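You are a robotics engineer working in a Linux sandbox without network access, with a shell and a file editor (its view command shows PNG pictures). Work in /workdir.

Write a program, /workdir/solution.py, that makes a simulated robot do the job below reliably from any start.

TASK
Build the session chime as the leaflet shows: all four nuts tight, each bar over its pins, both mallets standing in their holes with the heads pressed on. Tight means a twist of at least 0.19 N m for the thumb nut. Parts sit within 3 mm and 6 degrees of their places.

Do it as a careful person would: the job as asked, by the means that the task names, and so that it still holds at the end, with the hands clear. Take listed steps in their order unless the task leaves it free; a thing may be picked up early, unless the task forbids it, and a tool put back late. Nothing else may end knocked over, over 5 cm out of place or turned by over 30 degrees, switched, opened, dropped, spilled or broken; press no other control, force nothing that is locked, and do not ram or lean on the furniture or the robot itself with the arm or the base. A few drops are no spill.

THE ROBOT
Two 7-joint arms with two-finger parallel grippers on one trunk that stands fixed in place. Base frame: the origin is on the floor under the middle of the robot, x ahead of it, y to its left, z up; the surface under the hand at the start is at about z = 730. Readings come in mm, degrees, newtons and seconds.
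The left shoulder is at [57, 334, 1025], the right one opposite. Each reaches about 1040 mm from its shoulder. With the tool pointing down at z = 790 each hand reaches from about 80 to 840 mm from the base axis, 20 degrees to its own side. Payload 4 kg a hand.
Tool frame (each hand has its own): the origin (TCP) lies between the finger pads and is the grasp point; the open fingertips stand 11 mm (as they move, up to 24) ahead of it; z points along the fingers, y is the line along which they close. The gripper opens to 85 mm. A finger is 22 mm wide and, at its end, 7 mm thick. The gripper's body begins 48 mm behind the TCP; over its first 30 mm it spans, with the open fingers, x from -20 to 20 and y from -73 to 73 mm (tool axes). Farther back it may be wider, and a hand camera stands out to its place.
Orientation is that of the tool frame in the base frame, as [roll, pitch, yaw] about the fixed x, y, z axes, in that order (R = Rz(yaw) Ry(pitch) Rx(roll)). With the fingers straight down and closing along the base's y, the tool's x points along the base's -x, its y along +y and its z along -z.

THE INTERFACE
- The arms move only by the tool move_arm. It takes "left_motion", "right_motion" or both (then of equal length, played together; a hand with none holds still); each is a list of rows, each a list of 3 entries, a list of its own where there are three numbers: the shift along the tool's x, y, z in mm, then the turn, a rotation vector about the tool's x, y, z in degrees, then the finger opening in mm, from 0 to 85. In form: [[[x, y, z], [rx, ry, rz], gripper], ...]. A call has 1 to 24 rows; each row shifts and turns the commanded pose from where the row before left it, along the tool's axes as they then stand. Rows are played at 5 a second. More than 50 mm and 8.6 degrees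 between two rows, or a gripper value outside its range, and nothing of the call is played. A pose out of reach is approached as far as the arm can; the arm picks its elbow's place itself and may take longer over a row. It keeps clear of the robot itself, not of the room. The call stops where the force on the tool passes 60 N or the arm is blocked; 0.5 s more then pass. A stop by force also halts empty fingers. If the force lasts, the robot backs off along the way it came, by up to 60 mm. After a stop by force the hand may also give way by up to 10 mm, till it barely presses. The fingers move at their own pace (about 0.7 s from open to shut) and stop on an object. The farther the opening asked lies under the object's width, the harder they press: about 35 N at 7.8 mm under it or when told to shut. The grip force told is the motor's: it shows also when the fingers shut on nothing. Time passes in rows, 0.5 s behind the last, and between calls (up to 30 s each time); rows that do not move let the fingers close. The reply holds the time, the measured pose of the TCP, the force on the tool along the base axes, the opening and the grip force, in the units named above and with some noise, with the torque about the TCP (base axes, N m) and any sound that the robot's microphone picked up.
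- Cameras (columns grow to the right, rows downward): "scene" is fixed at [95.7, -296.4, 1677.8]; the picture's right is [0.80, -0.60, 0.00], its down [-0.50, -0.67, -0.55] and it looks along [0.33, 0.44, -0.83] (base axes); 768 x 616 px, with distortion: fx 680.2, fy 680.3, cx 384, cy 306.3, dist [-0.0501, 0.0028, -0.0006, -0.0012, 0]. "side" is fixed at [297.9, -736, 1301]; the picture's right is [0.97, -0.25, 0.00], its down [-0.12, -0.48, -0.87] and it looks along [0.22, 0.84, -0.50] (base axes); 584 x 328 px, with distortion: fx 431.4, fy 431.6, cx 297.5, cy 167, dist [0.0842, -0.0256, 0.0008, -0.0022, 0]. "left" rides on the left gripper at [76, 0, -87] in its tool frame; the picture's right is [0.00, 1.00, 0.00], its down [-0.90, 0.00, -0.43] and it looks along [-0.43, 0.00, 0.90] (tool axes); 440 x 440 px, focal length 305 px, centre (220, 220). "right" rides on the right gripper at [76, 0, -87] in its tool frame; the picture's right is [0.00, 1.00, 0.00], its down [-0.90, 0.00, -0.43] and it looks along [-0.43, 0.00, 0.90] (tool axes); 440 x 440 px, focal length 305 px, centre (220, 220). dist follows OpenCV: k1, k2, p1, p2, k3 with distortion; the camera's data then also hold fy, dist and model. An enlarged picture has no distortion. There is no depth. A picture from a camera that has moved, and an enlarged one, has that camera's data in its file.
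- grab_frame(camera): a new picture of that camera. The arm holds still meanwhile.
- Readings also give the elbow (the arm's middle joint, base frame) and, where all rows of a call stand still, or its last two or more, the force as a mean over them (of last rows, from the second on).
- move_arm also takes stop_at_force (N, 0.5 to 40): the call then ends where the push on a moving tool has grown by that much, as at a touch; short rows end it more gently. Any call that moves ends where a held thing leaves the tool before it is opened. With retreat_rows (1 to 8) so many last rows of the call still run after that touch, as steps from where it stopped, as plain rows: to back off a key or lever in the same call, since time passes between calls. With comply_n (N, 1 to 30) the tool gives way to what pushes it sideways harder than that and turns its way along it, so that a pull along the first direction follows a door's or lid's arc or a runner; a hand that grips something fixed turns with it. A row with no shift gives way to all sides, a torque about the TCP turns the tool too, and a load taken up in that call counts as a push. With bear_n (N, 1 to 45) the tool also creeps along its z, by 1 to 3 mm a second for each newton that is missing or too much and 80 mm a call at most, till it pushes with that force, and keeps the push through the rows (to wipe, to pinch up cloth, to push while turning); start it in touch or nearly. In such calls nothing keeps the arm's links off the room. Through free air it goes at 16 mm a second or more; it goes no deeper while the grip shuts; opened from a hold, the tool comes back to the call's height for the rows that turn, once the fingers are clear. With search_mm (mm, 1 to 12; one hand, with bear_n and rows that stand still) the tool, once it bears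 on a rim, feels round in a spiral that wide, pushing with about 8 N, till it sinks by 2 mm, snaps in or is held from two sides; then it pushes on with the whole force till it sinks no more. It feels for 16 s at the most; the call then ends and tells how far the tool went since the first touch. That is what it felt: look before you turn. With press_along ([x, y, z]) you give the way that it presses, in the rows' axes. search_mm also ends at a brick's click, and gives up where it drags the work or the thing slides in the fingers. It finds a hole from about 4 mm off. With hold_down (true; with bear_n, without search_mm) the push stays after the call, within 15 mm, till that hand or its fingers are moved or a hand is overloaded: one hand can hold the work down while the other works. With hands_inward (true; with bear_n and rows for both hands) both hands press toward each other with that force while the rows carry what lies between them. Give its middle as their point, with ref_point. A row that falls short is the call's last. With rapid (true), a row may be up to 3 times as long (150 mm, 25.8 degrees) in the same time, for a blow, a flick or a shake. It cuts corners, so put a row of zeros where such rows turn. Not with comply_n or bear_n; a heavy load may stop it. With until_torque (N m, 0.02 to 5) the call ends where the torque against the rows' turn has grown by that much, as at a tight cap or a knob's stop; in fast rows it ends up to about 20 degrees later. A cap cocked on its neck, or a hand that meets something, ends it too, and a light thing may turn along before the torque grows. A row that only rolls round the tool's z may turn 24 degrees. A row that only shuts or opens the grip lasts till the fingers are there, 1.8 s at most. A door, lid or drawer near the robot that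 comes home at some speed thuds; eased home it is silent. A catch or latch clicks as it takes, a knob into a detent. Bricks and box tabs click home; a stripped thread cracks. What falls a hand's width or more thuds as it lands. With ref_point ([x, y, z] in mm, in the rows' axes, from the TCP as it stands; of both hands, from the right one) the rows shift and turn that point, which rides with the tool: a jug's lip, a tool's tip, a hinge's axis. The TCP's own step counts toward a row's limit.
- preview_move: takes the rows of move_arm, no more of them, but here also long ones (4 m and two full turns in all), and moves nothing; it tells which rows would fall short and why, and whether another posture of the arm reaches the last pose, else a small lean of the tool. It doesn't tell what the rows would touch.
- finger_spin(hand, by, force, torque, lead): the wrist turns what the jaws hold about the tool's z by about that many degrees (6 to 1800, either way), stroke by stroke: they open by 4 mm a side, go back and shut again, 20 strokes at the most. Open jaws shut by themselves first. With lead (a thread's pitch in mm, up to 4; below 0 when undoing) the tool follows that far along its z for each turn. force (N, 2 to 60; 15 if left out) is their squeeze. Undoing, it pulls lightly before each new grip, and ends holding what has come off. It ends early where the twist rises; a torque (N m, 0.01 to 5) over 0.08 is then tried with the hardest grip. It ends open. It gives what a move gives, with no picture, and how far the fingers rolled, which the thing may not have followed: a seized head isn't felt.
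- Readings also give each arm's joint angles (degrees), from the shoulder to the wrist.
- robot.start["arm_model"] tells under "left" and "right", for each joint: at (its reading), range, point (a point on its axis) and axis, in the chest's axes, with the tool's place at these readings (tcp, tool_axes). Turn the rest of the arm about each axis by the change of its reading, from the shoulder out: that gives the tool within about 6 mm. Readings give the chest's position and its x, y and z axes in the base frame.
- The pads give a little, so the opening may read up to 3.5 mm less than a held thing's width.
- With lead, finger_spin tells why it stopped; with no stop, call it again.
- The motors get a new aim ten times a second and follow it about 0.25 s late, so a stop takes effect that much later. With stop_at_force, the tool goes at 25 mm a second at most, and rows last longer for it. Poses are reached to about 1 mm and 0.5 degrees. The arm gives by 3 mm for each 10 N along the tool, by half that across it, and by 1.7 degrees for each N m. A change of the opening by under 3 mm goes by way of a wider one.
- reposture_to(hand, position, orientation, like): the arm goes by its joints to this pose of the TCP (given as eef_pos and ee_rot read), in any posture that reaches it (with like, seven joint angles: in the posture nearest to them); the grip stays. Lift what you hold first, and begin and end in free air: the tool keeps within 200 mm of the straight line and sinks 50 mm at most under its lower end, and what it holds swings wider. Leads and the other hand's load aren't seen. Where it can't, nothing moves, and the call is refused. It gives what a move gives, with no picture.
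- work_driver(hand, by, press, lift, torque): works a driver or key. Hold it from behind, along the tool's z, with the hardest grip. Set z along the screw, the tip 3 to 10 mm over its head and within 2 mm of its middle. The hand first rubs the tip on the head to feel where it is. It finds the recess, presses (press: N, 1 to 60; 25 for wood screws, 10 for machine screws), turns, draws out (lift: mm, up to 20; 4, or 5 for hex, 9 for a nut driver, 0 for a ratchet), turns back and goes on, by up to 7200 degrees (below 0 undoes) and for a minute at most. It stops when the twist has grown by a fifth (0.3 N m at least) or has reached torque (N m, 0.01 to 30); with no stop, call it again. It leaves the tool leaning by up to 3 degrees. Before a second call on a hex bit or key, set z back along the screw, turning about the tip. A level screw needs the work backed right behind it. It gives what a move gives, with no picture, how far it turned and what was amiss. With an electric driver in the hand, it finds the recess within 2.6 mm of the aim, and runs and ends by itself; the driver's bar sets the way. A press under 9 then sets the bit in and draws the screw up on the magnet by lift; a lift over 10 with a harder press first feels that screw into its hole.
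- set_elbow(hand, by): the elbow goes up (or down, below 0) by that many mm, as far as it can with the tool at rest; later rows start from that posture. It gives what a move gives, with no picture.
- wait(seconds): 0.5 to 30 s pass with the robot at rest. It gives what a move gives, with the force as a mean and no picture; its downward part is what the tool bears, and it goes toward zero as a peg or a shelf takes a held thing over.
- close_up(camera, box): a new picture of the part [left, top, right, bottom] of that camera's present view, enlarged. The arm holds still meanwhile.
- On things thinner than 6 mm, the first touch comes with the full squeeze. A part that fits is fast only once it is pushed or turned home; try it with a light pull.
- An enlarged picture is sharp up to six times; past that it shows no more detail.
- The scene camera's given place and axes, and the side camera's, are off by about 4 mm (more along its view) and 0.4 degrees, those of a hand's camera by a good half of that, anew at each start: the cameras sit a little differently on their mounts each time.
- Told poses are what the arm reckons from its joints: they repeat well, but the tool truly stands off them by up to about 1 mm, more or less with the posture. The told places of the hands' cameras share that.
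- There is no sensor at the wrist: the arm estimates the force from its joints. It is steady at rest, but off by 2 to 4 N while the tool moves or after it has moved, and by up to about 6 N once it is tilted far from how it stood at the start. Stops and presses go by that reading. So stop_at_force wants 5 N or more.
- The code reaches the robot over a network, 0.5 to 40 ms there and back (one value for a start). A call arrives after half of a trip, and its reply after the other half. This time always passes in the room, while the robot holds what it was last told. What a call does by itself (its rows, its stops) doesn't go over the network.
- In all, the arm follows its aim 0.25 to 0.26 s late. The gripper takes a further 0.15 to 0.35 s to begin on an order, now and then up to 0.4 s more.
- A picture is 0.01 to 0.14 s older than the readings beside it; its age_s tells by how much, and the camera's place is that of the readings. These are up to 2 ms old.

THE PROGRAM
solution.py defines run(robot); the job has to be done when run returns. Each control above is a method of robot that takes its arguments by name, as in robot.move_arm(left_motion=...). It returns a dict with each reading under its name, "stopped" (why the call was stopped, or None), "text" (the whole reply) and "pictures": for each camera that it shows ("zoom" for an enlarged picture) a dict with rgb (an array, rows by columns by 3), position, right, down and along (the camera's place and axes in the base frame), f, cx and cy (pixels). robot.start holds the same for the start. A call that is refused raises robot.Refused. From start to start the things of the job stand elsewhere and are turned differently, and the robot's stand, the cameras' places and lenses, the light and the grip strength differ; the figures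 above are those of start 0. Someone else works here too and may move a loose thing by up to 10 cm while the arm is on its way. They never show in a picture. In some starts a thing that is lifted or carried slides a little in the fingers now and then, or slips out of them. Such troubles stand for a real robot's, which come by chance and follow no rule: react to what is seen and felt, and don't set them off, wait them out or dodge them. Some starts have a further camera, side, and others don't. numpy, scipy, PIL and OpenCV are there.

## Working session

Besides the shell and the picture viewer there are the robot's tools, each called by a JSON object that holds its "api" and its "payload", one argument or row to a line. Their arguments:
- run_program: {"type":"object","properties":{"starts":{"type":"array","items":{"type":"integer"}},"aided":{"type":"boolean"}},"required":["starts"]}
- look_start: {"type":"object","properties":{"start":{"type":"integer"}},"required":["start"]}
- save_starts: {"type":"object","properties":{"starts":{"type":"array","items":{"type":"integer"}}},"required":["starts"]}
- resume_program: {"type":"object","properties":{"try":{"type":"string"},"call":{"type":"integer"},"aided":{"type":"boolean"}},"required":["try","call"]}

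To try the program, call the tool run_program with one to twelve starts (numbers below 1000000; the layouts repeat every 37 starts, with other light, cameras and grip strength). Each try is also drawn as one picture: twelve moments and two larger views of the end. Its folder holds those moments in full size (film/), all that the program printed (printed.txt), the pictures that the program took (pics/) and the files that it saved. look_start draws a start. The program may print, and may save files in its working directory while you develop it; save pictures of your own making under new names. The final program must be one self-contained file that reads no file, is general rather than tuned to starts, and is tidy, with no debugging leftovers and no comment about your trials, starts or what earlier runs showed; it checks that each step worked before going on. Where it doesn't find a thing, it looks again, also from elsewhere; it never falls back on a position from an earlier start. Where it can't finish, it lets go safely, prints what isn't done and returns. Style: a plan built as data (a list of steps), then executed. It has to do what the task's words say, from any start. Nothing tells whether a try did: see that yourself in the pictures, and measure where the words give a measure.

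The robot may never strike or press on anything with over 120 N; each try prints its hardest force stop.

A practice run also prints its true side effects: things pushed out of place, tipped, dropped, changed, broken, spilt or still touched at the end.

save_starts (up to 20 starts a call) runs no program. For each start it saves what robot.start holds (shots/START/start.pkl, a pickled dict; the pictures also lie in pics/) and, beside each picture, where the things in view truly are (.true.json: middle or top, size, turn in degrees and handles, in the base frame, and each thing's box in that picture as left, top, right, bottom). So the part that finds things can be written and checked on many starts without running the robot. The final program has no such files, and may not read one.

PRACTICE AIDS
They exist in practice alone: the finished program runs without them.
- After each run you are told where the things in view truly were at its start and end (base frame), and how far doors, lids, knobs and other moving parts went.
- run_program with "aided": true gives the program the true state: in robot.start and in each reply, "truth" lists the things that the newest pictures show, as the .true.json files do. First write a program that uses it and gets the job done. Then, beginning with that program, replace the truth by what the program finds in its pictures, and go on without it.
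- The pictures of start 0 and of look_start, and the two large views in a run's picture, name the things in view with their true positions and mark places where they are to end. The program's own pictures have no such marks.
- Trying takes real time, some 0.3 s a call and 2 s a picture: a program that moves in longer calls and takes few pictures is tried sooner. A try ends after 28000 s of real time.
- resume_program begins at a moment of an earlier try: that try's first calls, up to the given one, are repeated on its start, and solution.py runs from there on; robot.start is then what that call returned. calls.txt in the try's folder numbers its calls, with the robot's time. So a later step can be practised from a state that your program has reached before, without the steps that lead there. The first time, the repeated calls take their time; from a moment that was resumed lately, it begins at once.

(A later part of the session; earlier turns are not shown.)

```bash
cd /workdir; cat src/f_job.py | sed -n 1,330p
```

```text
# ---------------------------------------------------------------- the plan

# seat: the part's pose in the box's frame. entry: how far above it the part meets its pins or hole.
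# hover: the height from which the hand camera sees both the part and its place.
Step = namedtuple("Step", "title kind seat entry hover")


def make_plan(box):
    """The leaflet's steps in their order."""
    def between(a, b, height):
        return flat(*(vec(*a) + b) / 2, height, heading(vec(*b) - a))

    def from_the_left(points):
        return sorted(points, key=lambda point: -apply(box, (*point, 0))[1])

    rails = [between(*STUDS[i:i + 2], RAIL_HEIGHT) for i in (0, 2)]
    pins = [[apply(rail, (PIN_PITCH * i, 0, 0))[:2] for rail in rails] for i in range(-3, 4)]
    holes, stick_top = from_the_left(MALLET_HOLES), STICK_LENGTH - HOLE_DEPTH
    return ([Step(f"rail {i + 1}", RAIL, seat, STUD_HEIGHT, 28) for i, seat in enumerate(rails)]
            + [Step(f"thumb nut {i + 1}", NUT, flat(*stud, RAIL_HEIGHT + NUT_HEIGHT), STUD_HEIGHT - RAIL_HEIGHT, 33)
               for i, stud in enumerate(from_the_left(STUDS))]
            + [Step(bar.name, bar, between(*pair, RAIL_HEIGHT + FELT + BAR_HEIGHT), PIN_HEIGHT - FELT, 26)
               for bar, pair in zip(BARS, pins)]
            + [Step(f"mallet stick {i + 1}", STICK, flat(*hole, stick_top), HOLE_DEPTH, 44)
               for i, hole in enumerate(holes)]
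            + [Step(f"mallet head {i + 1}", HEAD, flat(*hole, stick_top - TENON + HEAD_HEIGHT), TENON, 42)
               for i, hole in enumerate(holes)])


# ---------------------------------------------------------------- the bench: what is where, and getting about

LANES = {"left": (380, 120), "right": (-360, -110)}


class Bench:
    def __init__(self, robot):
        self.arms = [Arm(robot, name) for name in ("left", "right")]
        self.views = [View(robot.start["pictures"][arm.name], arm) for arm in self.arms]
        self.box = None
        self.loose, self.fitted = [], {}
        self.fixtures, self.clutter, self.bare = NOTHING, NOTHING, None
        self.load = None

    def things(self):
        fitted = [Part(kind, self.box.pose @ pose) for kind, pose in self.fitted.values()]
        return [self.box] + fitted + self.loose if self.box else []

    def solids(self, without=None):
        return np.vstack([self.fixtures] + [thing.solid for thing in self.things() if thing is not without])

    def other(self, arm):
        return self.arms[arm is self.arms[0]]

    def obstacles(self, arm, without=None):
        return np.vstack([self.solids(without), self.clutter, posed(self.other(arm).rest, hand_solid(85))])

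    def park(self, arm):
        if not arm.resting():
            self.move(arm, arm.ready)
            arm.go(arm.rest)

    def travel(self, arm, goal, opening=None):
        """Takes the hand to the goal, with the other one out of the way."""
        self.park(self.other(arm))
        if arm.resting():
            arm.go(arm.ready)
        self.move(arm, goal, opening)

    def move(self, arm, goal, opening=None):
        load = self.load if self.load and self.load.arm is arm else None
        solid = hand_solid(round(max(arm.width, opening or 0)))
        if load:
            solid = np.vstack([solid, posed(load.held, load.kind.solid)])
        goals, margin = safe_way(arm, goal, solid, np.vstack([self.obstacles(arm), TABLE_TOP]))
        trace_way(goals, margin)
        if margin < 0:
            raise Trouble("no free way for the hand")
        arm.raise_elbow()
        arm.go(*goals, opening=opening, step=30 if load else ROW_SHIFT)
        arm.raise_elbow()

    def viewpoint(self, arm, point, distance, twist=0.0):
        """A pose in reach and in the clear from which to see the point, or None."""
        azimuth = arm.azimuth(point)
        for tilt, more in itertools.product((0, 10, -10, 20, -20, 30, 40, 50), (0, 60)):
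            tool = aimed(arm, point, distance + more, azimuth + twist, lean(azimuth, tilt))
            if arm.reaches(tool, 8) and gap(posed(tool, hand_solid(85)), self.obstacles(arm)) > 25:
                return tool
        return None

    def look_round(self, arm, point, distance, twists, points=None, opening=85):
        """Pictures of the point from several sides, enlarged round the points if any are given."""
        views = []
        for twist in twists:
            tool = self.viewpoint(arm, point, distance, twist)
            if tool is not None:
                self.travel(arm, tool, None if self.load else opening)
                views.append(arm.look(points))
                dump(views[-1], "round")
        return views

    def nearest_arm(self, point):
        return min(self.arms, key=lambda arm: np.linalg.norm((point - arm.shoulder)[:2]))

    # Looking round

    def scan(self, shift=0.0):
        """Pictures of the whole table from high above it."""
        views = []
        for arm in self.arms:
            outer, inner = LANES[arm.name]
            for x, y, z, tilt in ((460, outer, 1120, 4), (620, outer, 1100, 32), (620, inner, 1100, 32),
                                  (460, inner, 1120, 4)):
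                self.travel(arm, frame((x + shift / 2, y - shift * arm.side, z), tool_rotation(0, lean(0, tilt))), 85)
                views.append(arm.look())
                dump(views[-1], "survey")
        return views

    def box_views(self, arm, twists):
        return [view for end, turns in ((-150, twists), (150, twists[::-1]))
                for view in self.look_round(arm, apply(self.box.pose, (end, 0, 0)), 290, turns,
                                            apply(self.box.pose, corners((end - 45, end + 45), (-62, 62), (0,))), PAD_OPENING)]

    def calibrate(self, arm):
        """Corrects the arm's camera by the box; returns the box's pose as that arm sees it."""
        views = self.box_views(arm, (-80, 80))
        pads = arm.look(apply(arm.pose, corners((11,), (-28, 28), (-15, 21))), 4)
        dump(pads, "fing")
        guesses = [self.box.pose @ flat(0, 0, 0, flip) for flip in (0, 180)]
        fits = [[fit([view], box_edges, guess, (10, 10, 0, 0, 0, 0), 1.5, (8, 8, 4, 0.3, 0.3, 1.5)) for view in views]
                for guess in guesses]
        flip = np.argmax([sum(share for _, share in way) for way in fits])
        good = [(view, pose) for view, (pose, share) in zip(views, fits[flip]) if share > 0.6]
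        log("calibration", arm.name, [[round(float(fit[1]), 2) for fit in way] for way in fits])
        if len(good) < 2:
            raise Trouble("the box is not where it was seen")
        return fit_mount(arm, pads, good, guesses[flip])

    def survey(self, shift=0.0):
        """Finds the box, calibrates both hands on it and takes stock of the parts."""
        self.views += self.scan(shift)
        pose, share = find_box(self.views)
        if share < 0.25:
            raise Trouble("the box was not found")
        self.box = Part(BOX, pose)
        self.take_stock()
        seen = {}
        for arm in self.arms[::-1]:
            seen[arm] = self.box.pose = self.calibrate(arm)
        along = sum(pose[:3, 0] for pose in seen.values())
        self.box.pose = flat(*np.mean([pose[:2, 3] for pose in seen.values()], 0), TABLE + BOX_HEIGHT, heading(along))
        for arm, pose in seen.items():
            arm.correct(pose[:3, 3] - self.box.pose[:3, 3])
            log("box", arm.name, show(pose), "bias", arm.bias.round(2))
        self.take_stock()
        if len(self.loose) < sum(KIT.values()):
            self.views += self.scan(shift + 70)
            self.take_stock()

    def take_stock(self):
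        self.loose, chart = find_parts(self.views, WORK_AREA, KIT, self.box.solid)
        self.fixtures = np.vstack([find_leaflet(self.views, chart), supports(self.loose)])
        self.clutter, self.bare = find_clutter(self.views, chart, self.solids())
        log("stock", len(self.loose), [(p.kind.name[:4], *p.pose[:3, 3].round().astype(int).tolist(), round(float(p.merit), 2)) for p in self.loose])
        dump_state(self)

    def search(self, kind, point):
        """Looks for a part that is not where it was: round the point first, then all over the table."""
        point = vec(*point[:2], TABLE)
        views = self.look_round(self.nearest_arm(point), point, 400, (-100, 0, 100))
        if self.examine(views, (point[0] - 260, point[0] + 260, point[1] - 260, point[1] + 260), kind):
            return
        if not self.examine(views + self.scan(), WORK_AREA, kind):
            raise Trouble(f"a {kind.name} was not found")

    def examine(self, views, area, kind):
        """Takes a close look at the likely places in the pictures; True if the part lies at one."""
        size = 14 + np.linalg.norm(kind.corners[0] * (1, 1, 0.75))
        best, most = None, kind.sure
        for place in glimpses(views, area, kind, self.things())[:5] if views else []:
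            spot = place[:3, 3]
            near = self.look_round(self.nearest_arm(spot), spot, 200 + size / 2, (-110, 0, 110),
                                   spot + size * corners((-0.8, 0.8), (-0.8, 0.8), (0,)))
            if len(near) < 2:
                continue
            dump_locate(near, kind, place, self.solids())
            part, share = locate(near, kind, place, self.solids())
            log("LOCATE", kind.name, "%.2f" % share, show(part.pose), "middle", part.middle.round(1), "tilt %.0f" % angle_between(part.pose[:3, 2], UP))
            if share > most:
                best, most = part, share
            if most > kind.sure + 0.15:
                break
        if best:
            self.loose.append(best)
        return best is not None

    # The box

    def chime_edges(self):
        """The model of the box with the parts that are fitted to it."""
        parts = [Part(BOX, np.eye(4))] + [Part(kind, pose) for kind, pose in self.fitted.values()]

        @functools.lru_cache(None)
        def edges(*eye):
            rows = []
            for part in parts:
                own = turned(part.kind.edges, part.pose)(vec(*eye))
                others = np.vstack([NOTHING] + [other.solid for other in parts[1:] if other is not part])
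                if part.kind in (BOX, RAIL):
                    rows.append(own[~shaded(own[:, :3], vec(*eye), others)])
            return np.vstack(rows)
        return lambda eye: edges(*np.round(eye / 5) * 5)

    def box_in(self, view, hidden):
        """The box's pose as this close picture shows it."""
        pose, share = fit([view], self.chime_edges(), self.box.pose, (3, 3, 0, 0, 0, 0), 1.0,
                          (1.0, 1.0, 0.25, 0, 0, 0.15), hidden)
        log("box check %.2f" % share, show(inv(self.box.pose) @ pose))
        if share < BOX.sure:
            raise BoxMoved("the box is not where it was")
        return pose

    def find_box_again(self, arm):
        views = self.look_round(arm, self.box.pose[:3, 3], 330, (-60, 60))
        model = self.chime_edges()
        hidden = np.vstack([NOTHING] + [posed(view.tool @ self.load.held, self.load.kind.solid) for view in views if self.load])
        guesses = [sweep(views, model, self.box.pose @ flat(x, y, 0, yaw), (36, 36, 0, 0, 0, 4), 4, hidden)
                   for x, y, yaw in corners((0, -70, 70), (0, -70, 70), (0, -9, 9, -18, 18))]
        pose, share = max((refine(views, model, guess, (5, 5, 0.25, 0, 0, 3), 5, hidden) for guess in guesses),
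                          key=lambda fit: fit[1])
        log("BOX AGAIN %.2f" % share, show(inv(self.box.pose) @ pose))
        if share > 0.4:
            self.box.pose = flat(*pose[:2, 3], TABLE + BOX_HEIGHT, heading(pose[:, 0]))


# ---------------------------------------------------------------- the work

class Load:
    """A part in a hand, with its pose in the tool's frame."""

    def __init__(self, arm, kind, held):
        self.arm, self.kind, self.held = arm, kind, held

    @property
    def pose(self):
        return self.arm.pose @ self.held

    def in_hand(self):
        return self.kind.grip - 5 < self.arm.width < self.kind.grip + 7


NUT_TORQUE, NUT_PITCH, NUT_TURN = 0.28, 1.0, 2150.0
TRIES = 12
# Where a part does not go in at once, it is tried a little beside: along, across and turned.
PROBES = [(0, 0, 0), (0, 0, 0), (1.6, 0, 0), (-1.6, 0, 0), (0, 1.6, 0), (0, -1.6, 0), (0, 0, 0.6), (0, 0, -0.6)]


class Builder(Bench):
    def __init__(self, robot):
        super().__init__(robot)
        self.missing = []

    def carry_out(self, step):
        """Works at the step till its part is seen in its place; False if that does not come about."""
        trouble = None
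        for _ in range(TRIES):
            try:
                if trouble:
                    trouble, last = None, trouble
                    self.recover(step, last)
                if step.title not in self.fitted:
                    if not self.load:
                        self.fetch(step)
                    if self.goal_for(self.load, step)[0] is None:
                        self.set_down(step)
                        continue
                    self.place(step)
                self.inspect(step)
                return True
            except Trouble as new:
                note(f"{step.title}: {new}")
                trouble = new
        return False

    def recover(self, step, trouble):
        load = self.load
        if load and not load.in_hand():
            self.missing.append((load.kind, load.pose[:3, 3]))
            self.load = None
        for arm in self.arms:
            arm.unwind()
        if isinstance(trouble, BoxMoved):
            self.find_box_again(load.arm)
        elif self.load and load.kind is not STICK:
            self.set_down(step)

    def fetch(self, step):
        self.restock(step.kind)
        grip = self.choose_grip(step)
        if grip is None:
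            self.pull_nearer(step.kind)
            raise Trouble(f"the {step.kind.name} had to be pulled into reach")
        self.pick_up(grip)

    def restock(self, kind):
        """Looks for the parts that were lost, and for one of this kind if none is known."""
        if not self.missing and all(part.kind is not kind for part in self.loose):
            self.missing.append((kind, self.box.pose[:3, 3]))
        while self.missing:
            self.search(*self.missing.pop())

    # Choosing

    def goal_for(self, load, step):
        """The pose in which the load can be put on its seat as it is held, or None; and the cost."""
        if step.kind is NUT and (np.hypot(*load.held[:2, 3]) > 1.8 or angle_between(load.held[:3, 2], -UP) > 3):
            return None, np.inf
        return placing(load.arm, step.kind, load.held, self.box.pose @ step.seat, step.hover, self.obstacles(load.arm))

    def detour(self, grip):
        """The cost of putting the part down again to take it with a better grip."""
        kind = grip.part.kind
        if kind is not STICK and laying(kind, grip.held, True) is not None:
            return 45
        upside_down = kind.round and grip.part.pose[2, 2] < -0.5
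        return 90 if upside_down and laying(kind, grip.held, False) is not None else np.inf

    def choose_grip(self, step):
```

```bash
cd /workdir; cat src/f_job.py | sed -n 331,620p
```

```text
        goal = apply(self.box.pose, step.seat[:3, 3])
        parts = [part for part in self.loose if part.kind is step.kind]
        options = [(cost + 0.02 * np.linalg.norm(part.middle - goal) - 100 * part.strayed, (arm, part, R, offset))
                   for part in parts for arm in self.arms for cost, R, offset in approaches(arm, part)]
        obstacles = functools.lru_cache(None)(self.obstacles)

        def extra_cost(option, bound):
            grip = Grip(*option)
            cost = grip.cost()
            if cost < bound:
                cost += crowding(room(grip.tool, grip.opening, obstacles(grip.arm, grip.part)))
            if cost < bound:
                cost += min(self.goal_for(Load(grip.arm, step.kind, grip.held), step)[1], self.detour(grip))
            return cost

        option, cost = cheapest(options, extra_cost)
        if option is None:
            return None
        grip = Grip(*option)
        log("GRIP", step.title, grip.arm.name, show(grip.part.pose), "cost %.0f tilt %.0f roll %.0f skew %.0f bite %.1f off %.0f of %d" % (cost, angle_between(grip.tool[:3, 2], -UP), grip.roll, grip.skew, grip.bite, option[3], len(options)))
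        return grip

    # Picking up

    def sight(self, arm, part, reach):
        """Measures a loose part from close by."""
        view = arm.look(apply(part.pose, part.kind.corners), reach + 5)
        dump(view, "sight", (part.kind.name, part.pose))
        pose, share = match([view], part, reach, 1.0, self.solids(part))
        log("sight %.2f" % share, show(inv(part.pose) @ pose))
        if share < part.kind.sure * (0.7 if part.strayed else 1):
            raise Trouble(f"the {part.kind.name} is not where it was")
        part.pose = pose

    def pull_nearer(self, kind):
        """Drags a part that cannot be gripped where it lies a little way over the table."""
        options = [(cost, (arm, part, tool, pull)) for part in self.loose if part.kind is kind
                   for arm in self.arms for cost, tool, pull in hookings(arm, part)]

        def extra_cost(option, _):
            arm, part, tool, pull = option
            obstacles, dragged = self.obstacles(arm, part), posed(shifted(part.pose, pull / 2), kind.solid)
            return (crowding(min(room(shifted(tool, share * pull), 0, obstacles) for share in (0, 0.5, 1)), 2)
                    + 2 * max(0, 10 - gap(dragged, obstacles)))

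        option, _ = cheapest(options, extra_cost)
        if option is None:
            raise Trouble(f"no {kind.name} can be reached")
        arm, part, tool, pull = option
        log("PULL", kind.name, arm.name, show(part.pose), "tilt %.0f" % angle_between(tool[:3, 2], -UP), pull.round())
        self.travel(arm, backed(tool, LOOK_OVER), 0)
        self.loose.remove(part)
        self.missing.append((kind, part.middle + pull / 2))
        try:
            arm.close_in(tool)
            arm.feel(pull, 12, step=4)
        finally:
            arm.go(shifted(arm.aim, LIFT * UP), step=10)

    def pick_up(self, grip):
        arm, part, kind = grip.arm, grip.part, grip.part.kind
        self.travel(arm, backed(grip.tool, kind.depth + LOOK_OVER), grip.opening)
        try:
            self.grasp(grip)
        except Trouble:
            self.load = None
            self.missing.append((kind, part.middle))
            arm.grip(grip.opening)
            arm.go(backed(arm.aim, kind.depth + 14))
            raise
        finally:
            self.loose.remove(part)
        arm.go(shifted(arm.aim, (LIFT - 12) * UP), step=12)
        self.measure_load(roll=grip.roll, slide=6 + 0.3 * grip.skew)

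    def grasp(self, grip):
        """Closes in on the part under the hand camera's eye, grips it and lifts it free."""
        arm, part, kind = grip.arm, grip.part, grip.part.kind
        self.sight(arm, part, 8)
        standoff = kind.depth + 14
        arm.go(backed(part.pose @ grip.relative, standoff), step=20)
        self.sight(arm, part, 3)
        tool = part.pose @ grip.relative
        arm.settle(backed(tool, standoff), [(0, 0, 20)], 0.45 if kind is NUT else 0.9)
        arm.close_in(tool)
        self.sight(arm, part, 2)
        self.load = Load(arm, kind, inv(arm.pose) @ part.pose @ grip.relative @ grip.held)
        arm.grip(0)
        if not self.load.in_hand():
            raise Trouble("the fingers did not close on the part")
        if arm.feel(12 * UP, 20, step=4):
            raise Trouble("the part did not come up")

    def measure_load(self, also=(), roll=0.0, slide=5.0):
        """Finds how the part lies in the hand now; the picture also shows the given points."""
        load = self.load
        if not load.in_hand():
            raise Trouble("the part slipped out")
        view = load.arm.look(np.vstack([apply(load.pose, load.kind.corners), *also]), 12)
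        dump(view, "held", (load.kind.name, load.held))
        # The part can slide and swivel between the pads, so it is fitted in the frame of their middle.
        pads = view.tool @ frame((0, 0, fingertip(load.kind.grip) - load.kind.band / 2))
        attitude = inv(pads) @ view.tool @ load.held
        model = turned(load.kind.edges, attitude)
        for spans, step, loose in (((slide, 0, 3, roll, 4, 0), 1.0, (0.5 + slide / 10, 0.5, 0.6, 0.6 + roll, 0.7, 0.6)),
                                   ((24, 0, 12, 0, 24, 0), 2.5, (8, 0.5, 5, 1.5 + roll, 8, 0.6))):
            pose, share = fit([view], model, pads, spans, step, loose)
            log("held %.2f" % share, show(inv(pads) @ pose), "H", show(inv(view.tool) @ pose @ attitude)[0])
            if share > load.kind.sure:
                load.held = inv(view.tool) @ pose @ attitude
                return view
        raise Trouble("cannot tell how the part lies in the hand")

    # Putting down

    def let_go(self):
        arm, kind = self.load.arm, self.load.kind
        self.load = None
        arm.grip(kind.grip + (12 if kind.round else 5))
        arm.go(backed(arm.aim, kind.depth + 8), step=8)
        arm.go(backed(arm.aim, LOOK_OVER - 8), opening=45)

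    def set_down(self, step):
        """Puts the load on a bare spot from which it can be taken to its seat with a better grip."""
        load, kind = self.load, self.load.kind
        arm, obstacles = load.arm, self.obstacles(load.arm)
        upright = laying(kind, load.held, True) is not None
        laid = laying(kind, load.held, upright)
        if laid is None:
            raise Trouble("the part cannot be put down as it is held")
        above = lambda point, height, yaw=0: frame(point + height * UP, tool_rotation(yaw))
        goal = apply(self.box.pose, step.seat[:3, 3])
        takers = [other for other in self.arms if other.reaches(above(goal, 80))] or [self.nearest_arm(goal)]
        spots = self.bare[(np.round(self.bare[:, :2] / CELL) % 15 == 0).all(1)] * (1, 1, 0)
        options = [(np.linalg.norm((spot - arm.position)[:2]) + 0.3 * np.linalg.norm((spot - goal)[:2]) + abs(turn),
                    flat(*spot, arm.twist(arm.pose) + arm.azimuth(spot) + turn) @ laid)
                   for spot in spots
                   if spot[0] > 310 and abs(spot[1]) < 400 and any(other.reaches(above(spot, TABLE + 100), 25) for other in takers)
                   for turn in range(-150, 181, 30)]

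        def extra_cost(tool, bound):
            part = Part(kind, tool @ load.held)
            regrips = [above(part.middle, 20, heading(part.pose[:, 0]) + turn) for turn in (0, 180)]
            fine = (within_range(arm, tool, shifted(tool, LIFT * UP))
                    and gap(part.solid, obstacles, 70) > (32 if upright else 65)
                    and all(gap(posed(regrip, hand_solid(45)), obstacles) > 12 for regrip in regrips)
                    and room(tool, kind.grip + 12, obstacles) > 4
                    and apply(part.pose, kind.corners)[:, 0].min() > 260)
            return 4 * posture_cost(arm, tool) if fine else np.inf

        tool, _ = cheapest(options, extra_cost)
        if tool is None:
            raise Trouble("no free spot on the table")
        log("SET DOWN", show(tool @ load.held), "upright" if upright else "on its side")
        self.travel(arm, shifted(tool, 22 * UP))
        arm.feel(-26 * UP, 6)
        if not load.in_hand():
            raise Trouble("the part slipped out")
        axis = UP if upright else unit(load.pose[:3, 2] * (1, 1, 0))
        middle = vec(*Part(kind, load.pose).middle[:2], TABLE + (kind.height if upright else kind.width) / 2)
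        self.loose.append(Part(kind, frame(middle + kind.height / 2 * axis, rot(swing(load.pose[:3, 2], axis)) @ load.pose[:3, :3])))
        self.let_go()

    def seat_now(self, step, view):
        """The seat's pose as this picture shows it."""
        hidden = posed(self.load.pose, step.kind.solid)
        if step.kind is not HEAD:
            return self.box_in(view, hidden) @ step.seat
        foot = self.box.pose @ step.seat @ frame((0, 0, TENON - HEAD_HEIGHT - STICK_LENGTH + HOLE_DEPTH))
        standing = frame((0, 0, STICK_LENGTH - HOLE_DEPTH))
        pose, share = fit([view], turned(stick_edges, standing), foot, (2, 2, 0, 2, 2, 0), 0.8, (1, 1, 0.25, 1.2, 1.2, 0),
                          np.vstack([hidden, self.box.solid]))
        log("stick %.2f" % share, show(inv(foot) @ pose), "top", show(inv(foot @ standing) @ pose @ standing)[0])
        if share < STICK.sure:
            raise BoxMoved("the stick is not where it was")
        return frame(apply(pose @ standing, (0, 0, -TENON)) + HEAD_HEIGHT * UP, self.box.pose[:3, :3])

    def place(self, step):
        load, kind = self.load, step.kind
        arm = load.arm
        goal = self.goal_for(load, step)[0]
        turn = inv(self.box.pose @ step.seat) @ goal
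        self.travel(arm, shifted(goal @ inv(load.held), step.hover * UP))
        for along, across, yaw in PROBES[:6 if kind.round else None]:
            place = apply(goal, corners((-20, 20), (-20, 20), (-kind.height - (45 if kind is HEAD else 0),)))
            view = self.measure_load([place])
            goal = self.seat_now(step, view) @ turn
            if self.goal_for(load, step)[0] is None:
                raise Trouble("the part has slid too far in the fingers")
            tool = goal @ flat(along, across, 0, yaw) @ inv(load.held)
            arm.settle(shifted(tool, (step.entry + 3) * UP), apply(load.held, kind.mouths))
            if self.insert(step, tool):
                break
            arm.go(shifted(arm.aim, (tool[2, 3] + step.hover - arm.aim[2, 3]) * UP), step=8)
        else:
            raise Trouble("the part does not go onto its seat")
        if kind is NUT:
            self.tighten(arm)
        home = kind is not HEAD or self.press(arm, 14) or self.press(arm, 18)
        self.fitted[step.title] = kind, inv(self.box.pose) @ goal
        self.let_go()
        if not home:
            self.press_on_top(arm, goal)

    def insert(self, step, tool):
        """Lowers the part till it rests; True if it went in."""
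        arm, kind = self.load.arm, step.kind
        rest = {NUT: step.entry - 2, HEAD: step.entry - 6}.get(kind, 0.0)
        arm.sounds = ""
        arm.feel((tool[2, 3] + rest - 5 - arm.aim[2, 3]) * UP, step=1.2 if kind in (NUT, HEAD) else 2.0)
        if not self.load.in_hand():
            raise Trouble("the part slipped out")
        left = arm.position[2] - tool[2, 3] - rest
        log("INSERT left %.1f" % left, (arm.position - tool[:3, 3])[:2].round(2))
        return left < (1.5 if kind is NUT else 3.0)

    def press(self, arm, force, depth=8.0):
        """Pushes a head down its stick; True if it has snapped on. The arm itself gives way as well."""
        distance = depth + 0.7 * force
        arm.feel(-distance * UP, force, step=distance / 20)
        log("PRESS", force, arm.sounds)
        return "snap" in arm.sounds

    def press_on_top(self, arm, head):
        """Pushes the head home with the tips of the shut fingers."""
        R = arm.aim[:3, :3]
        arm.go(frame(head[:3, 3] + 14 * UP - lowest_tip(R), R), opening=0, step=10)
        self.press(arm, 28, 16)
        arm.go(backed(arm.aim, LOOK_OVER), opening=45)

    def tighten(self, arm):
        """Runs the nut down till the twist has risen, or else takes it off again."""
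        turned, stop = 0.0, None
        while not stop and turned < 2 * NUT_TURN:
            arm.call("finger_spin", by=900, force=20, torque=NUT_TORQUE, lead=NUT_PITCH)
            turned, stop = turned + abs(arm.reply["fingers rolled"]), arm.stopped
        log("SPIN", turned, stop)
        arm.opening = arm.width
        if stop and turned > 0.7 * NUT_TURN:
            return
        for _ in range(3):
            arm.call("finger_spin", by=-900, force=30, lead=-NUT_PITCH)
            if self.load.in_hand():
                break
        arm.grip(0)
        arm.feel(15 * UP, 15)
        raise Trouble("the nut did not run down its stud")

    # Checking

    def seated(self, title, views):
        """Whether the pictures show the step's part in its place."""
        kind, seat = self.fitted[title]
        goal = self.box.pose @ seat
        pose, share = fit(views, kind.edges, goal, (3, 3, 3 if kind.round else 0, 0, 0, 0), 1.0,
                          (2, 2, 2, 1.5, 1.5, 0 if kind.round else 1), self.solids())
        off = (inv(goal) @ pose)[:3, 3]
        log("PLACED", title, len(views), "%.2f" % share, show(inv(goal) @ pose))
        return share > kind.sure and np.hypot(*off[:2]) < (4 if kind is HEAD else 3) and off[2] < (6 if kind is STICK else 3)

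    def inspect(self, step):
        """Checks that the part sits in its place, from more sides if the first look leaves a doubt."""
        goal = self.box.pose @ step.seat
        points = apply(goal, step.kind.corners)
        arm = min(self.arms, key=lambda arm: np.linalg.norm(arm.position - goal[:3, 3]))
        view = arm.look(points, 10)
        dump(view, "placed", (step.kind.name, goal))
        if self.seated(step.title, [view]):
            return
        if not self.seated(step.title, self.look_round(arm, goal[:3, 3], 190, (-90, 0, 90), points)):
            del self.fitted[step.title]
            self.missing.append((step.kind, goal[:3, 3]))
            raise Trouble("the part does not sit in its place")


def run(robot):
    robot = Counted(robot)
    builder = Builder(robot)
    for arm in builder.arms:
        arm.reposture(arm.ready)
    builder.survey()
    for step in make_plan(builder.box.pose):
        if not builder.carry_out(step):
            note("not done:", step.title)
            break
    for arm in builder.arms:
        builder.park(arm)
    finish(builder)
```

```bash
cd /workdir; cat src/c_parts.py src/dev.py src/x_fast.py src/x_hand.py
```

```text
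# ---------------------------------------------------------------- the kit
# Each part's frame lies in the middle of its top face, x along its length.

TABLE, RACK_HEIGHT, STAND_HEIGHT, STICK_FOOT = 730.0, 14.0, 31.0, 6.0
BOX_HEIGHT, STUD_HEIGHT, HOLE_DEPTH = 36.0, 20.0, 24.0
STUDS = [(x, side * y) for side in (1, -1) for x, y in ((-164.3, 43.4), (127.2, 27.8))]
MALLET_HOLES = [(168.4, 30.0), (168.4, -30.0)]
RAIL_HEIGHT, RAIL_HOLE, FELT, PIN_PITCH, PIN_HEIGHT = 12.0, 146.0, 1.5, 36.0, 15.0
BAR_HEIGHT, BAR_HOLE = 6.0, 0.2765
NUT_HEIGHT, HEAD_HEIGHT, STICK_LENGTH, TENON = 15.0, 22.0, 147.0, 12.0
LEAFLET_WIDTH, LEAFLET_HEIGHT, LEAFLET_LEAN = 420.6, 300.0, 30.0
PAD_OPENING = 40.0
TABLE_TOP = block((150, 1300), (-1000, 1000), (TABLE - 40, TABLE))


def stud_edges(x, y, eye, lowest=2.0):
    return np.vstack([ring(x, y, STUD_HEIGHT, 2.0, count=14), flanks(x, y, lowest, STUD_HEIGHT - 2, 3.05, eye)])


def box_edges(eye):
    rim = outline(-186.2, 186.2, -61.7, 61.7, -0.5, weight=0.6)
    far = (np.cross(rim[:, 3:6], UP) * (eye - rim[:, :3])).sum(1) < 0
    rim[~far, 7] = 0.15
    rows = [rim, outline(-144.2, 106.9, -15.9, 15.9, 0, weight=0.1),
            skirt(-186.2, 186.2, -61.7, 61.7, 0.5 - BOX_HEIGHT, eye, 0.15)]
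    rows += [ring(x, y, 0, 6.7, 1, count=28) for x, y in MALLET_HOLES]
    return np.vstack(rows + [stud_edges(x, y, eye) for x, y in STUDS])


def rail_edges(eye):
    rows = [outline(-160, 160, -9.9, 9.9, 0, weight=0.7), outline(-124, 124, -5, 5, FELT, 1),
            skirt(-160, 160, -9.9, 9.9, -RAIL_HEIGHT, eye, 0.3)]
    rows += [ring(x, 0, 0, 3.4, 1) for x in (-RAIL_HOLE, RAIL_HOLE)]
    for x in PIN_PITCH * np.arange(-3, 4):
        rows += [ring(x, 0, PIN_HEIGHT + 0.3, 1.2, weight=0.6, count=10), flanks(x, 0, 3, 11, 2.5, eye),
                 near_half(ring(x, 0, FELT, 2.5, count=12), eye)]
    return np.vstack(rows)


def bar_edges(length):
    def edges(eye):
        x = length / 2
        return np.vstack([outline(-x, x, -11, 11, 0), skirt(-x, x, -11, 11, -BAR_HEIGHT, eye, 0.3)]
                         + [ring(side * BAR_HOLE * length, 0, 0, 3.25, 1) for side in (-1, 1)])
    return edges


nut_edges = lathed([(12.5, -10, 0, 0.5), (7.25, -NUT_HEIGHT, -9, 0.5)],
                   [ring(0, 0, 0, 11.8, count=36), ring(0, 0, 0, 3.3, 1, 1.5), ring(0, 0, -10, 12.5, 0, 0.6, 36),
                    ring(0, 0, -NUT_HEIGHT, 7.25, count=24), ring(0, 0, -NUT_HEIGHT, 4.1, 0, 0.7)])
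head_edges = lathed([(11.8, -17, 0, 0), (13.3, -13, -5, 0.6), (9, -HEAD_HEIGHT, 0, 0)],
                    [ring(0, 0, 0, 11.8, count=36), ring(0, 0, -15.3, 12.85, 0, 0.6, 36),
                     ring(0, 0, -HEAD_HEIGHT, 9, count=36), ring(0, 0, -HEAD_HEIGHT, 3.3, 1)])
stick_edges = lathed([(3, -TENON, -2, 1), (4.45, -74.4, -TENON, 1), (5.45, -STICK_LENGTH, -74.4, 1)],
                     [ring(0, 0, 0, 2.0, count=14), ring(0, 0, -TENON, 4.45, weight=0.5),
                      ring(0, 0, -74.4, 5.45, count=24), ring(0, 0, -STICK_LENGTH, 5.0, count=24)])


def leaflet_edges(eye):
    """The leaflet's frame lies in the middle of its lower edge; it leans toward x."""
    side, top = vec(0, LEAFLET_WIDTH / 2, 0), rot((0, LEAFLET_LEAN, 0)) @ UP * 0.8 * LEAFLET_HEIGHT
    return np.vstack([line(-side, side), line(-side, top - side), line(side, top + side)])


def pad_edges(eye):
    """The light side faces of the finger pads, in the tool's frame, at PAD_OPENING."""
    rows = []
    for side in (-1, 1):
        rows += [line((11, side * y, -13), (11, side * y, 18), gap=1.5) for y in (21.68, 26.64)]
        rows += [line((11, side * 22, z), (11, side * 26.3, z), gap=0.6) for z in (-14.15, 19.7)]
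    return np.vstack(rows)


# Colours are lightness, redness and yellowness as seen against the table's. A colour test
# gives about 1 for the part and 0 for the table.

def coloured(*colour):
    size = lambda c: np.linalg.norm(c * vec(0.12, 1, 1), axis=-1)
    return lambda seen: 1 - size(seen - vec(*colour)) / size(vec(*colour))


def walnut(seen):
    tint = cv2.GaussianBlur(seen, (0, 0), 2) @ vec(0, 1.5, -1)
    return np.minimum(tint / 0.13, 3 - tint / 0.13) * (seen[..., 1] > -0.06)


def black(seen):
    return seen[..., 0] / -1.1


def felt_on_wood(seen):
    dark_line = cv2.morphologyEx(seen[..., 0], cv2.MORPH_BLACKHAT, np.ones((11, 11), np.uint8))
    return np.minimum(dark_line / 0.8, cv2.dilate(seen[..., 2], np.ones((7, 7), np.uint8)) / 0.14)


def paper(seen):
    return np.maximum(coloured(0.2, -0.1, -0.22)(seen), (0.3 * seen[..., 0] - seen[..., 2]) / 0.25)


def brass(seen):
    return np.maximum(coloured(0.2, 0.07, 0.57)(seen), seen[..., 0] / 0.6)


class Kind:
    """A sort of part: its looks, its bulk and how it is gripped.

    The pads centre on the waist and the fingertips reach to the depth; both count from the top.
    The mouths are the points underneath that have to meet their pins or holes.
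    It counts as seen where the share of its edges that a picture shows is at least sure.
    """

    def __init__(self, name, edges, size, colour, sure, waist=0.0, depth=0.0, grip=None, holes=0.0, upper=()):
        self.name, self.edges, self.colour, self.sure = name, edges, colour, sure
        self.waist, self.depth = waist, depth
        self.length, self.width, self.height = size
        self.grip = grip or self.width
        self.round = self.length == self.width
        x, y = self.length / 2, self.width / 2
        self.solid = np.vstack([block((-x, x), (-y, y), (-self.height, 0)), *upper])
        self.corners = block_corners(self.solid[:1])[0]
        self.mouths = corners((-holes, holes), (0,), (-self.height,))
        band = min(waist, depth - waist)
        self.band, self.flanks = 2 * band, corners((0,), (-self.grip / 2, self.grip / 2), np.linspace(-band, band, 25) - waist)


BAR_COLOURS = {"red": (-0.28, 0.81, 0.32), "orange": (-0.2, 0.51, 1.03), "yellow": (0.08, 0.04, 0.94),
               "green": (-0.46, -0.86, 0.06), "blue": (-0.26, -0.49, -1.07), "purple": (-0.09, 0.28, -0.66),
               "pink": (0.24, 0.39, -0.19)}
BARS = [Kind(f"{name} bar", bar_edges(150 - 7 * i), (150 - 7 * i, 22, BAR_HEIGHT), coloured(*colour), 0.6, 3, 6,
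             holes=BAR_HOLE * (150 - 7 * i))
        for i, (name, colour) in enumerate(BAR_COLOURS.items())]
BOX = Kind("box", box_edges, (372.4, 123.4, BOX_HEIGHT), walnut, 0.3,
           upper=[block((x - 3, x + 3), (y - 3, y + 3), (0, STUD_HEIGHT)) for x, y in STUDS])
RAIL = Kind("rail", rail_edges, (320, 20, RAIL_HEIGHT), felt_on_wood, 0.62, 4.75, 9.5, holes=RAIL_HOLE,
            upper=[block((x - 2.5, x + 2.5), (-2.5, 2.5), (0, PIN_HEIGHT)) for x in PIN_PITCH * np.arange(-3, 4)])
NUT = Kind("nut", nut_edges, (25, 25, NUT_HEIGHT), brass, 0.5, 5, 11)
STICK = Kind("stick", stick_edges, (11, 11, STICK_LENGTH), black, 0.5, 26, 44, 8.7)
HEAD = Kind("head", head_edges, (26.6, 26.6, HEAD_HEIGHT), coloured(0.3, -0.1, -0.24), 0.33, 9, 18)
KIT = {RAIL: 2, NUT: 4, **dict.fromkeys(BARS, 1), STICK: 2, HEAD: 2}


class Part:
    def __init__(self, kind, pose, strayed=False):
        self.kind, self.pose, self.strayed = kind, pose, strayed

    @property
    def solid(self):
        return posed(self.pose, self.kind.solid)

    @property
    def middle(self):
        return apply(self.pose, (0, 0, -self.kind.height / 2))

    @property
    def floor(self):
        """The lowest that the fingertips may go beside it."""
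        lowest = apply(self.pose, self.kind.corners)[:, 2].min()
        return TABLE if lowest < TABLE + (RACK_HEIGHT + 3 if self.kind in BARS else 2) else lowest


# ---------------------------------------------------------------- the hand camera's mount

def traced(view, model, pose):
    """The model's edge points, with the pixels, normals and weights that the picture gives for them."""
    rows, pixels, normals = visible_edges(view, model, pose)
    span = max(1.6, 0.4 * view.scale(apply(pose, rows[:, :3].mean(0))))
    offsets, clarity = edge_offsets(view, rows, pixels, normals, span)
    weights = rows[:, 7] * clarity / (1 + (2 * offsets / span) ** 2)
    return rows[:, :3], pixels + offsets[:, None] * normals, normals, np.sqrt(weights)


def fit_mount(arm, pad_view, box_views, box):
    """Corrects the camera's mount by the pads and by pairs of a view and the box's pose in it.

    Returns the box's pose that agrees with them all.
    """
    pad_view.masks["hand"] = np.pad(np.ones((434, 434), np.uint8), 3)
    pads, _ = fit([pad_view], pad_edges, pad_view.tool, (5, 5, 5, 0, 0, 0), 0.5, (3, 3, 3, 0.3, 0.3, 0.3))
    sights = [(pad_view, traced(pad_view, pad_edges, pads))]
    sights += [(view, traced(view, box_edges, pose)) for view, pose in box_views]
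    # The unknowns: the mount, the box, and for each picture how far the arm stood off its reading.
    loose = np.array([[2.5] * 3 + [0.25] * 3, [20, 20, 1.5, 0.02, 0.02, 5], [0.1] * 3 + [0.01] * 3]
                     + [[0.3] * 3 + [0.05] * 3] * len(box_views))

    def misfit(unknowns):
        mount, shift, *wobbles = unknowns.reshape(-1, 6) * loose
        errors = [unknowns]
        for (view, (points, pixels, normals, weights)), wobble in zip(sights, wobbles):
            points = apply(view.tool if view is pad_view else nudged(box, shift), points)
            seen = view.project(points, nudged(view.told, mount + wobble))
            errors.append(weights * ((seen - pixels) * normals).sum(1))
        return np.concatenate(errors)

    mount, shift = (optimize.least_squares(misfit, np.zeros(loose.size), method="lm").x.reshape(-1, 6) * loose)[:2]
    arm.mount_error = nudged(np.eye(4), mount)
    return nudged(box, shift)


def supports(parts):
    """The rack under the bars and the stand round the sticks."""
    blocks = [NOTHING]
    for part in parts:
        if part.kind in BARS and part.pose[2, 3] > TABLE + RACK_HEIGHT:
            for x in BAR_HOLE * part.kind.length * vec(-1, 1):
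                blocks.append(posed(part.pose, block((x - 7, x + 7), (-44, 44), (-BAR_HEIGHT - RACK_HEIGHT, -BAR_HEIGHT))))
                blocks.append(posed(part.pose, block((x - 2.5, x + 2.5), (-2.5, 2.5), (-BAR_HEIGHT, 3))))
    sticks = [part.pose[:3, 3] for part in parts if part.kind is STICK]
    for a, b in zip(sticks, sticks[::-1]):
        blocks.append(posed(flat(*a[:2], TABLE, heading(b - a)), block((-27, 27), (-26, 26), (0, STAND_HEIGHT))))
    return np.vstack(blocks)


import pickle, time as _time
_LOG=open('log.txt','w'); _T0=_time.time(); _N=[0]; _EL=[0,0]
def log(*a):
    print(*a,file=_LOG,flush=True)
def note(*a):
    log('NOTE',*a); print(f'#{_N[0]}',' '.join(map(str,a))[:90])
def show(T): return np.round(T[:3,3],1).tolist(),np.round(rotvec(T[:3,:3]),1).tolist()
def trace_way(goals,margin): log('  way',len(goals),'z %.0f margin %.0f'%(goals[0][2,3],margin))
def extra(t): return [l for l in t.split('\n') if not l.startswith(('time_s','left_','right_','chest','right joints','left joints'))]
def trace(arm,what):
    y,t=yaw_and_tilt(arm.pose[:3,:3]); _EL[0]=max(_EL[0],arm.elbow[1]); _EL[1]=min(_EL[1],arm.elbow[1])
    heard=extra(arm.text) if not arm.stopped else [l for l in arm.text.split('\n') if l.startswith('heard')]
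    log(f'  #{_N[0]} {arm.name[0]}',np.round(arm.position,1).tolist(),'yaw %.1f tilt %.1f'%(y,np.linalg.norm(t)),'F',arm.force.tolist(),'w',arm.width,'el',np.round(arm.elbow).astype(int).tolist(),'j',np.round(arm.joints).astype(int).tolist(),'tw %.0f'%arm.twist(arm.pose),what or '',(arm.stopped or '')[:90],*heard)
class Counted:
    def __init__(s,r):
        s._r=r; s.start=r.start; s.Refused=r.Refused
        if 'truth' in r.start: pickle.dump(r.start['truth'],open('truth.pkl','wb'))
    def __getattr__(s,n):
        f=getattr(s._r,n)
        def g(**k):
            _N[0]+=1
            r=f(**k); s.last=r
            return r
        return g
def dump(view,tag,extra=None):
    pickle.dump(dict(pic=view.picture,tool=view.tool,width=view.opening,hand=view.arm.name,mount=view.arm.told_mount,err=view.arm.mount_error,extra=extra),open(f'v{_N[0]:04d}_{tag}.pkl','wb'))
def finish(b):
    print('fitted',len(b.fitted),'real %.0f s'%(_time.time()-_T0),'cpu %.0f'%_time.process_time(),'elbows %.0f %.0f'%tuple(_EL),'rss',__import__('resource').getrusage(0).ru_maxrss//1000)
def dump_state(b):
    pickle.dump(dict(box=b.box.pose,loose=[(p.kind.name,p.pose) for p in b.loose],fixtures=b.fixtures,clutter=b.clutter,bare=b.bare[::7].astype('f4')),open('state.pkl','wb'))
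def dump_locate(views,kind,place,hidden):
    pickle.dump(dict(n=len(views),kind=kind.name,place=place,hidden=hidden),open(f'l{_N[0]:04d}.pkl','wb'))

_full = Builder.tighten
_DONE=[0]
def _short(self, arm):
    if not _DONE[0]:
        _DONE[0]=1
        _full(self, arm)
        arm.grip(0); m0=arm.moment[2]; y0=yaw_and_tilt(arm.pose[:3,:3])[0]; out=[]
        g=arm.reply[arm.name+'_grasp_force']
        dump(arm.look(apply(arm.pose,[(0,0,15)]),16),'tq')
        for k in range(10):
            a=arm.aim@flat(0,0,0,1.0 if k<6 else 4.0); arm.play([a,a])
            out.append((round(float(wrap(y0-yaw_and_tilt(arm.pose[:3,:3])[0])),1),round(float(arm.moment[2]-m0),2)))
            if abs(out[-1][1])>0.5: break
        dump(arm.look(apply(arm.pose,[(0,0,15)]),16),'tq')
        log('TORQUE grip',g,out); return
    arm.call("finger_spin", by=120, force=20, torque=NUT_TORQUE, lead=NUT_PITCH)
    arm.opening = arm.width
Builder.tighten = _short
_seated=Builder.seated
def _s(self,title,views):
    kind,seat=self.fitted[title]
    if kind is NUT and title[-1]!='1' and seat[2,3]<28: self.fitted[title]=kind,shifted(seat,5.7*UP)
    return _seated(self,title,views)
Builder.seated=_s
TRIES=6
def run(robot):
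    robot = Counted(robot)
    builder = Builder(robot)
    for arm in builder.arms:
        arm.reposture(arm.ready)
    builder.survey()
    for step in make_plan(builder.box.pose):
        if not builder.carry_out(step):
            note("not done:", step.title)
            builder.missing = []
            if step.kind in (RAIL,) or builder.load: break
    finish(builder)
    for arm in builder.arms:
        builder.park(arm)

def run(robot):
    robot = Counted(robot)
    b = Builder(robot); L, R = b.arms
    for arm in b.arms: arm.reposture(arm.ready)
    R.go(frame((520,-334,1080),tool_rotation(90,lean(90,75))))
    R.go(frame((520,-130,1040),tool_rotation(90,lean(90,100))))
    for yaw,w in ((0,0),(90,0),(90,31),(90,85),(45,31)):
        L.go(frame((520,330,990),tool_rotation(yaw)),opening=w); L.grip(w)
        pts=apply(L.pose,corners((-110,110),(-110,110),(30,-230)))
        dump(R.look(apply(L.pose,[(0,0,30),(0,0,-230)]),15),'hand',(L.pose,w))
```

```bash
cd /workdir; cat t18.py t19.py t25.py t26.py dv.py; ls runs/017_start0
```

```text
import sys,time,pickle,glob,types,os
os.chdir('/tmp'); sys.path.insert(0,'/workdir')
from mont import mont
src=''.join(open(f).read() for f in sorted(glob.glob('/workdir/src/[a-w]_*.py'))+['/workdir/src/dev.py'])
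exec(compile(src,'lib','exec'),globals())
def log(*a): 
    if a[0] in ('GRIP',): print('  ',*a)
def fake(run):
    s=int(run.split('start')[1])
    R=types.SimpleNamespace(start=pickle.load(open(f'/workdir/shots/{s}/start.pkl','rb')))
    b=Builder(R);arms={a.name:a for a in b.arms}
    fs=sorted(glob.glob(f'/workdir/runs/{run}/v*.pkl'))
    b.views=[]
    for f in fs:
        d=pickle.load(open(f,'rb'));a=arms[d['hand']];a.mount_error=d['err']
        if 'survey' in f:
            a.pose=d['tool'];a.width=d['width'];b.views.append(View(d['pic'],a))
    for a in b.arms: a.pose=a.aim=a.ready
    return b
if __name__=='__main__':
  from t15 import TR
  for run in sys.argv[1:]:
    b=fake(run);s=int(run.split('start')[1]);t=time.time()
    pose,sh=find_box(b.views)
    if s in TR and abs(wrap(heading(pose[:,0])-TR[s][2]))>90: pose=pose@flat(0,0,0,180)
    b.box=Part(BOX,pose);b.take_stock()
    print(run,'box %.2f'%sh,len(b.loose),'min merit %.2f'%min(p.merit for p in b.loose),len(b.clutter),'%.0fs'%(time.time()-t))
    for step in make_plan(pose):
        t=time.time()
        try:
            g=b.choose_grip(step);print('      direct' if b.goal_for(Load(g.arm,step.kind,g.held),step)[0] is not None else '      DETOUR','%.1fs'%(time.time()-t))
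            b.loose.remove(g.part)
        except Trouble as e: print('   !!',step.title,e,[show(p.pose)[0] for p in b.loose if p.kind is step.kind],'%.1fs'%(time.time()-t))
        b.fitted[step.title]=step.kind,step.seat
from t18 import *
from dv import over as _o
def view(b,f):
    d=pickle.load(open(f,'rb'));a=[a for a in b.arms if a.name==d['hand']][0]
    a.mount_error=d['err'];a.pose=d['tool'];a.width=d['width'];v=View(d['pic'],a);v.extra=d['extra'];return v
def state(run):
    s=int(run.split('start')[1])
    b=Builder(types.SimpleNamespace(start=pickle.load(open(f'/workdir/shots/{s%37}/start.pkl','rb'))))
    st=pickle.load(open(f'/workdir/runs/{run}/state.pkl','rb'));K={k.name:k for k in KIT}
    b.box=Part(BOX,st['box']);b.loose=[Part(K[n],p) for n,p in st['loose']];b.fixtures,b.clutter,b.bare=st['fixtures'],st['clutter'],st['bare']
    for a in b.arms: a.pose=a.aim=a.ready
    return b
def over(v,items,hidden=(),gain=1.3,k=1):
    im=cv2.resize(np.clip(v.rgb*float(gain),0,255).astype('u1'),None,fx=k,fy=k,interpolation=cv2.INTER_CUBIC)
    for model,pose in items:
        r,p,n=visible_edges(v,model,pose,hidden)
        if len(r)<2: continue
        span=max(1.6,0.45*v.scale(pose[:3,3]));o,c=edge_offsets(v,r,p,n,span);ok=c*(abs(o)<.7*span)
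        for q,g in zip((p+.5)*k-.5,ok):
            x,y=np.round(q).astype(int);im[y:y+2,x:x+2]=(0,255,0) if g>.5 else (255,0,0)
    return im
K={k.name:k for k in KIT}
if __name__=='__main__':
  ims=[]
  for run,n in (('014_start1',133),('014_start4',162),('014_start17',115),('014_start17',129)):
    b=state(run)
    for st in make_plan(b.box.pose)[:2]: b.fitted[st.title]=st.kind,st.seat
    f=sorted(glob.glob(f'/workdir/runs/{run}/v*_held.pkl'),key=lambda f:abs(int(f[-13:-9])-n))[0]
    v=view(b,f);ims.append(over(v,[(b.chime_edges(),b.box.pose)],posed(v.tool@v.extra[1],NUT.solid)))
  mont(ims,4,'/workdir/v/a.png')
from t19 import *
import t18
def L(*a):
    if a[0]=='PULL': print(*a); raise KeyboardInterrupt
t18.log=L
for run,poses in(('014_start3',[None]),('014_start7',[None,flat(950,250,736,85),flat(1000,300,736,90)])):
  for P in poses:
    b=state(run);b.loose=[p for p in b.loose if p.kind is BARS[-1]];part=b.loose[0]
    if P is not None: part.pose=P
    plan=make_plan(b.box.pose);step=plan[12]
    for st in plan[:12]: b.fitted[st.title]=st.kind,st.seat
    t=time.time();g=b.choose_grip(step);print(run,show(part.pose),g and (g.skew,g.bite,angle_between(g.tool[:3,2],-UP)))
    try: b.pull_nearer(step.kind)
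    except KeyboardInterrupt: pass
    except Trouble as e: print(e)
    print(time.time()-t)
from t19 import *
for run,P in(('014_start3',None),('014_start7',None),('014_start7',flat(1000,300,736,90))):
    b=state(run);part=[p for p in b.loose if p.kind is BARS[-1]][0];b.loose=[part];arm=b.arms[0]
    if P is not None: part.pose=P
    O=b.obstacles(arm,part);R=[]
    for c,tool,pull in hookings(arm,part):
        rs=[room(shifted(tool,s*pull),0,O) for s in(0,.5,1)]
        R.append((round(min(rs),1),round(c),round(angle_between(tool[:3,2],-UP)),round(heading(-pull)),len(R),tool,rs))
    R.sort(key=lambda r:r[:5]);print(run,len(R),[r[:4] for r in R[-4:]])
    if R:
      tool=R[-1][5];print(R[-1][6],[round(gap(posed(tool,h[None]),np.vstack([O,TABLE_TOP])),1) for h in hand_solid(0)],[o[:6].round().tolist() for o in O if gap(posed(tool,hand_solid(0)),o[None])<3][:5])
import pickle,glob,types,sys,os
import numpy as np
from PIL import Image
from mont import mont
src=''.join(open(f).read() for f in sorted(glob.glob('/workdir/src/[a-e]_*.py')))
exec(compile(src,'lib','exec'),globals())
ARMS={}
def load(f,cal=False):
    d=pickle.load(open(f,'rb'));key=(os.path.dirname(f),d['hand'])
    a=ARMS.setdefault(key,types.SimpleNamespace(told_mount=d['mount'],mount_error=np.eye(4),name=d['hand']))
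    if cal: a.mount_error=d['err']
    a.width=d['width'];a.position=d['tool'][:3,3];v=View(d['pic'],a);v.read_tool=d['tool'];v.file=f;v.extra=d.get('extra');return v
def loads(run,tag,cal=False): return [load(f,cal) for f in sorted(glob.glob(f'/workdir/runs/{run}/v*_{tag}.pkl'))]
def truth(run):
    T={}
    for t in pickle.load(open(f'/workdir/runs/{run}/truth.pkl','rb')): T.setdefault(t['name'],[]).append(t)
    return T
def rect(v,pose,x0,x1,y0,y1,s,grid=10,gain=1):
    X,Y=np.meshgrid(np.arange(x0,x1,1/s),np.arange(y1,y0,-1/s))
    im=sample(v.rgb,v.project(apply(pose,np.stack([X,Y,0*X],-1))))
    im=np.clip(im*float(gain),0,255).astype('u1').copy()
    if grid:
      for x in range(int(np.ceil(x0/grid))*grid,x1,grid):
        for y in range(int(np.ceil(y0/grid))*grid,y1,grid): cv2.circle(im,(int((x-x0)*s),int((y1-y)*s)),1,(0,255,255),-1)
        if x%(2*grid)==0: cv2.putText(im,str(x),(int((x-x0)*s)-10,10),0,.35,(0,255,0))
      for y in range(int(np.ceil(y0/grid))*grid,y1,grid):
        if y%(2*grid)==0: cv2.putText(im,str(y),(0,int((y1-y)*s)+3),0,.35,(0,255,0))
    return im
def over(v,items,k=1,gain=1):
    im=cv2.resize(np.clip(v.rgb*float(gain),0,255).astype('u1'),None,fx=k,fy=k,interpolation=cv2.INTER_CUBIC)
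    for model,pose in items:
        r,p,n=visible_edges(v,model,pose)
        for q in (p+.5)*k-.5: 
            x,y=np.round(q).astype(int);im[y:y+1+(k>1),x:x+1+(k>1)]=(0,255,255)
    return im
calls.txt
film
film.png
log.txt
pics
printed.txt
solution.py
v0007_hand.pkl
v0010_hand.pkl
v0013_hand.pkl
v0016_hand.pkl
v0019_hand.pkl
```

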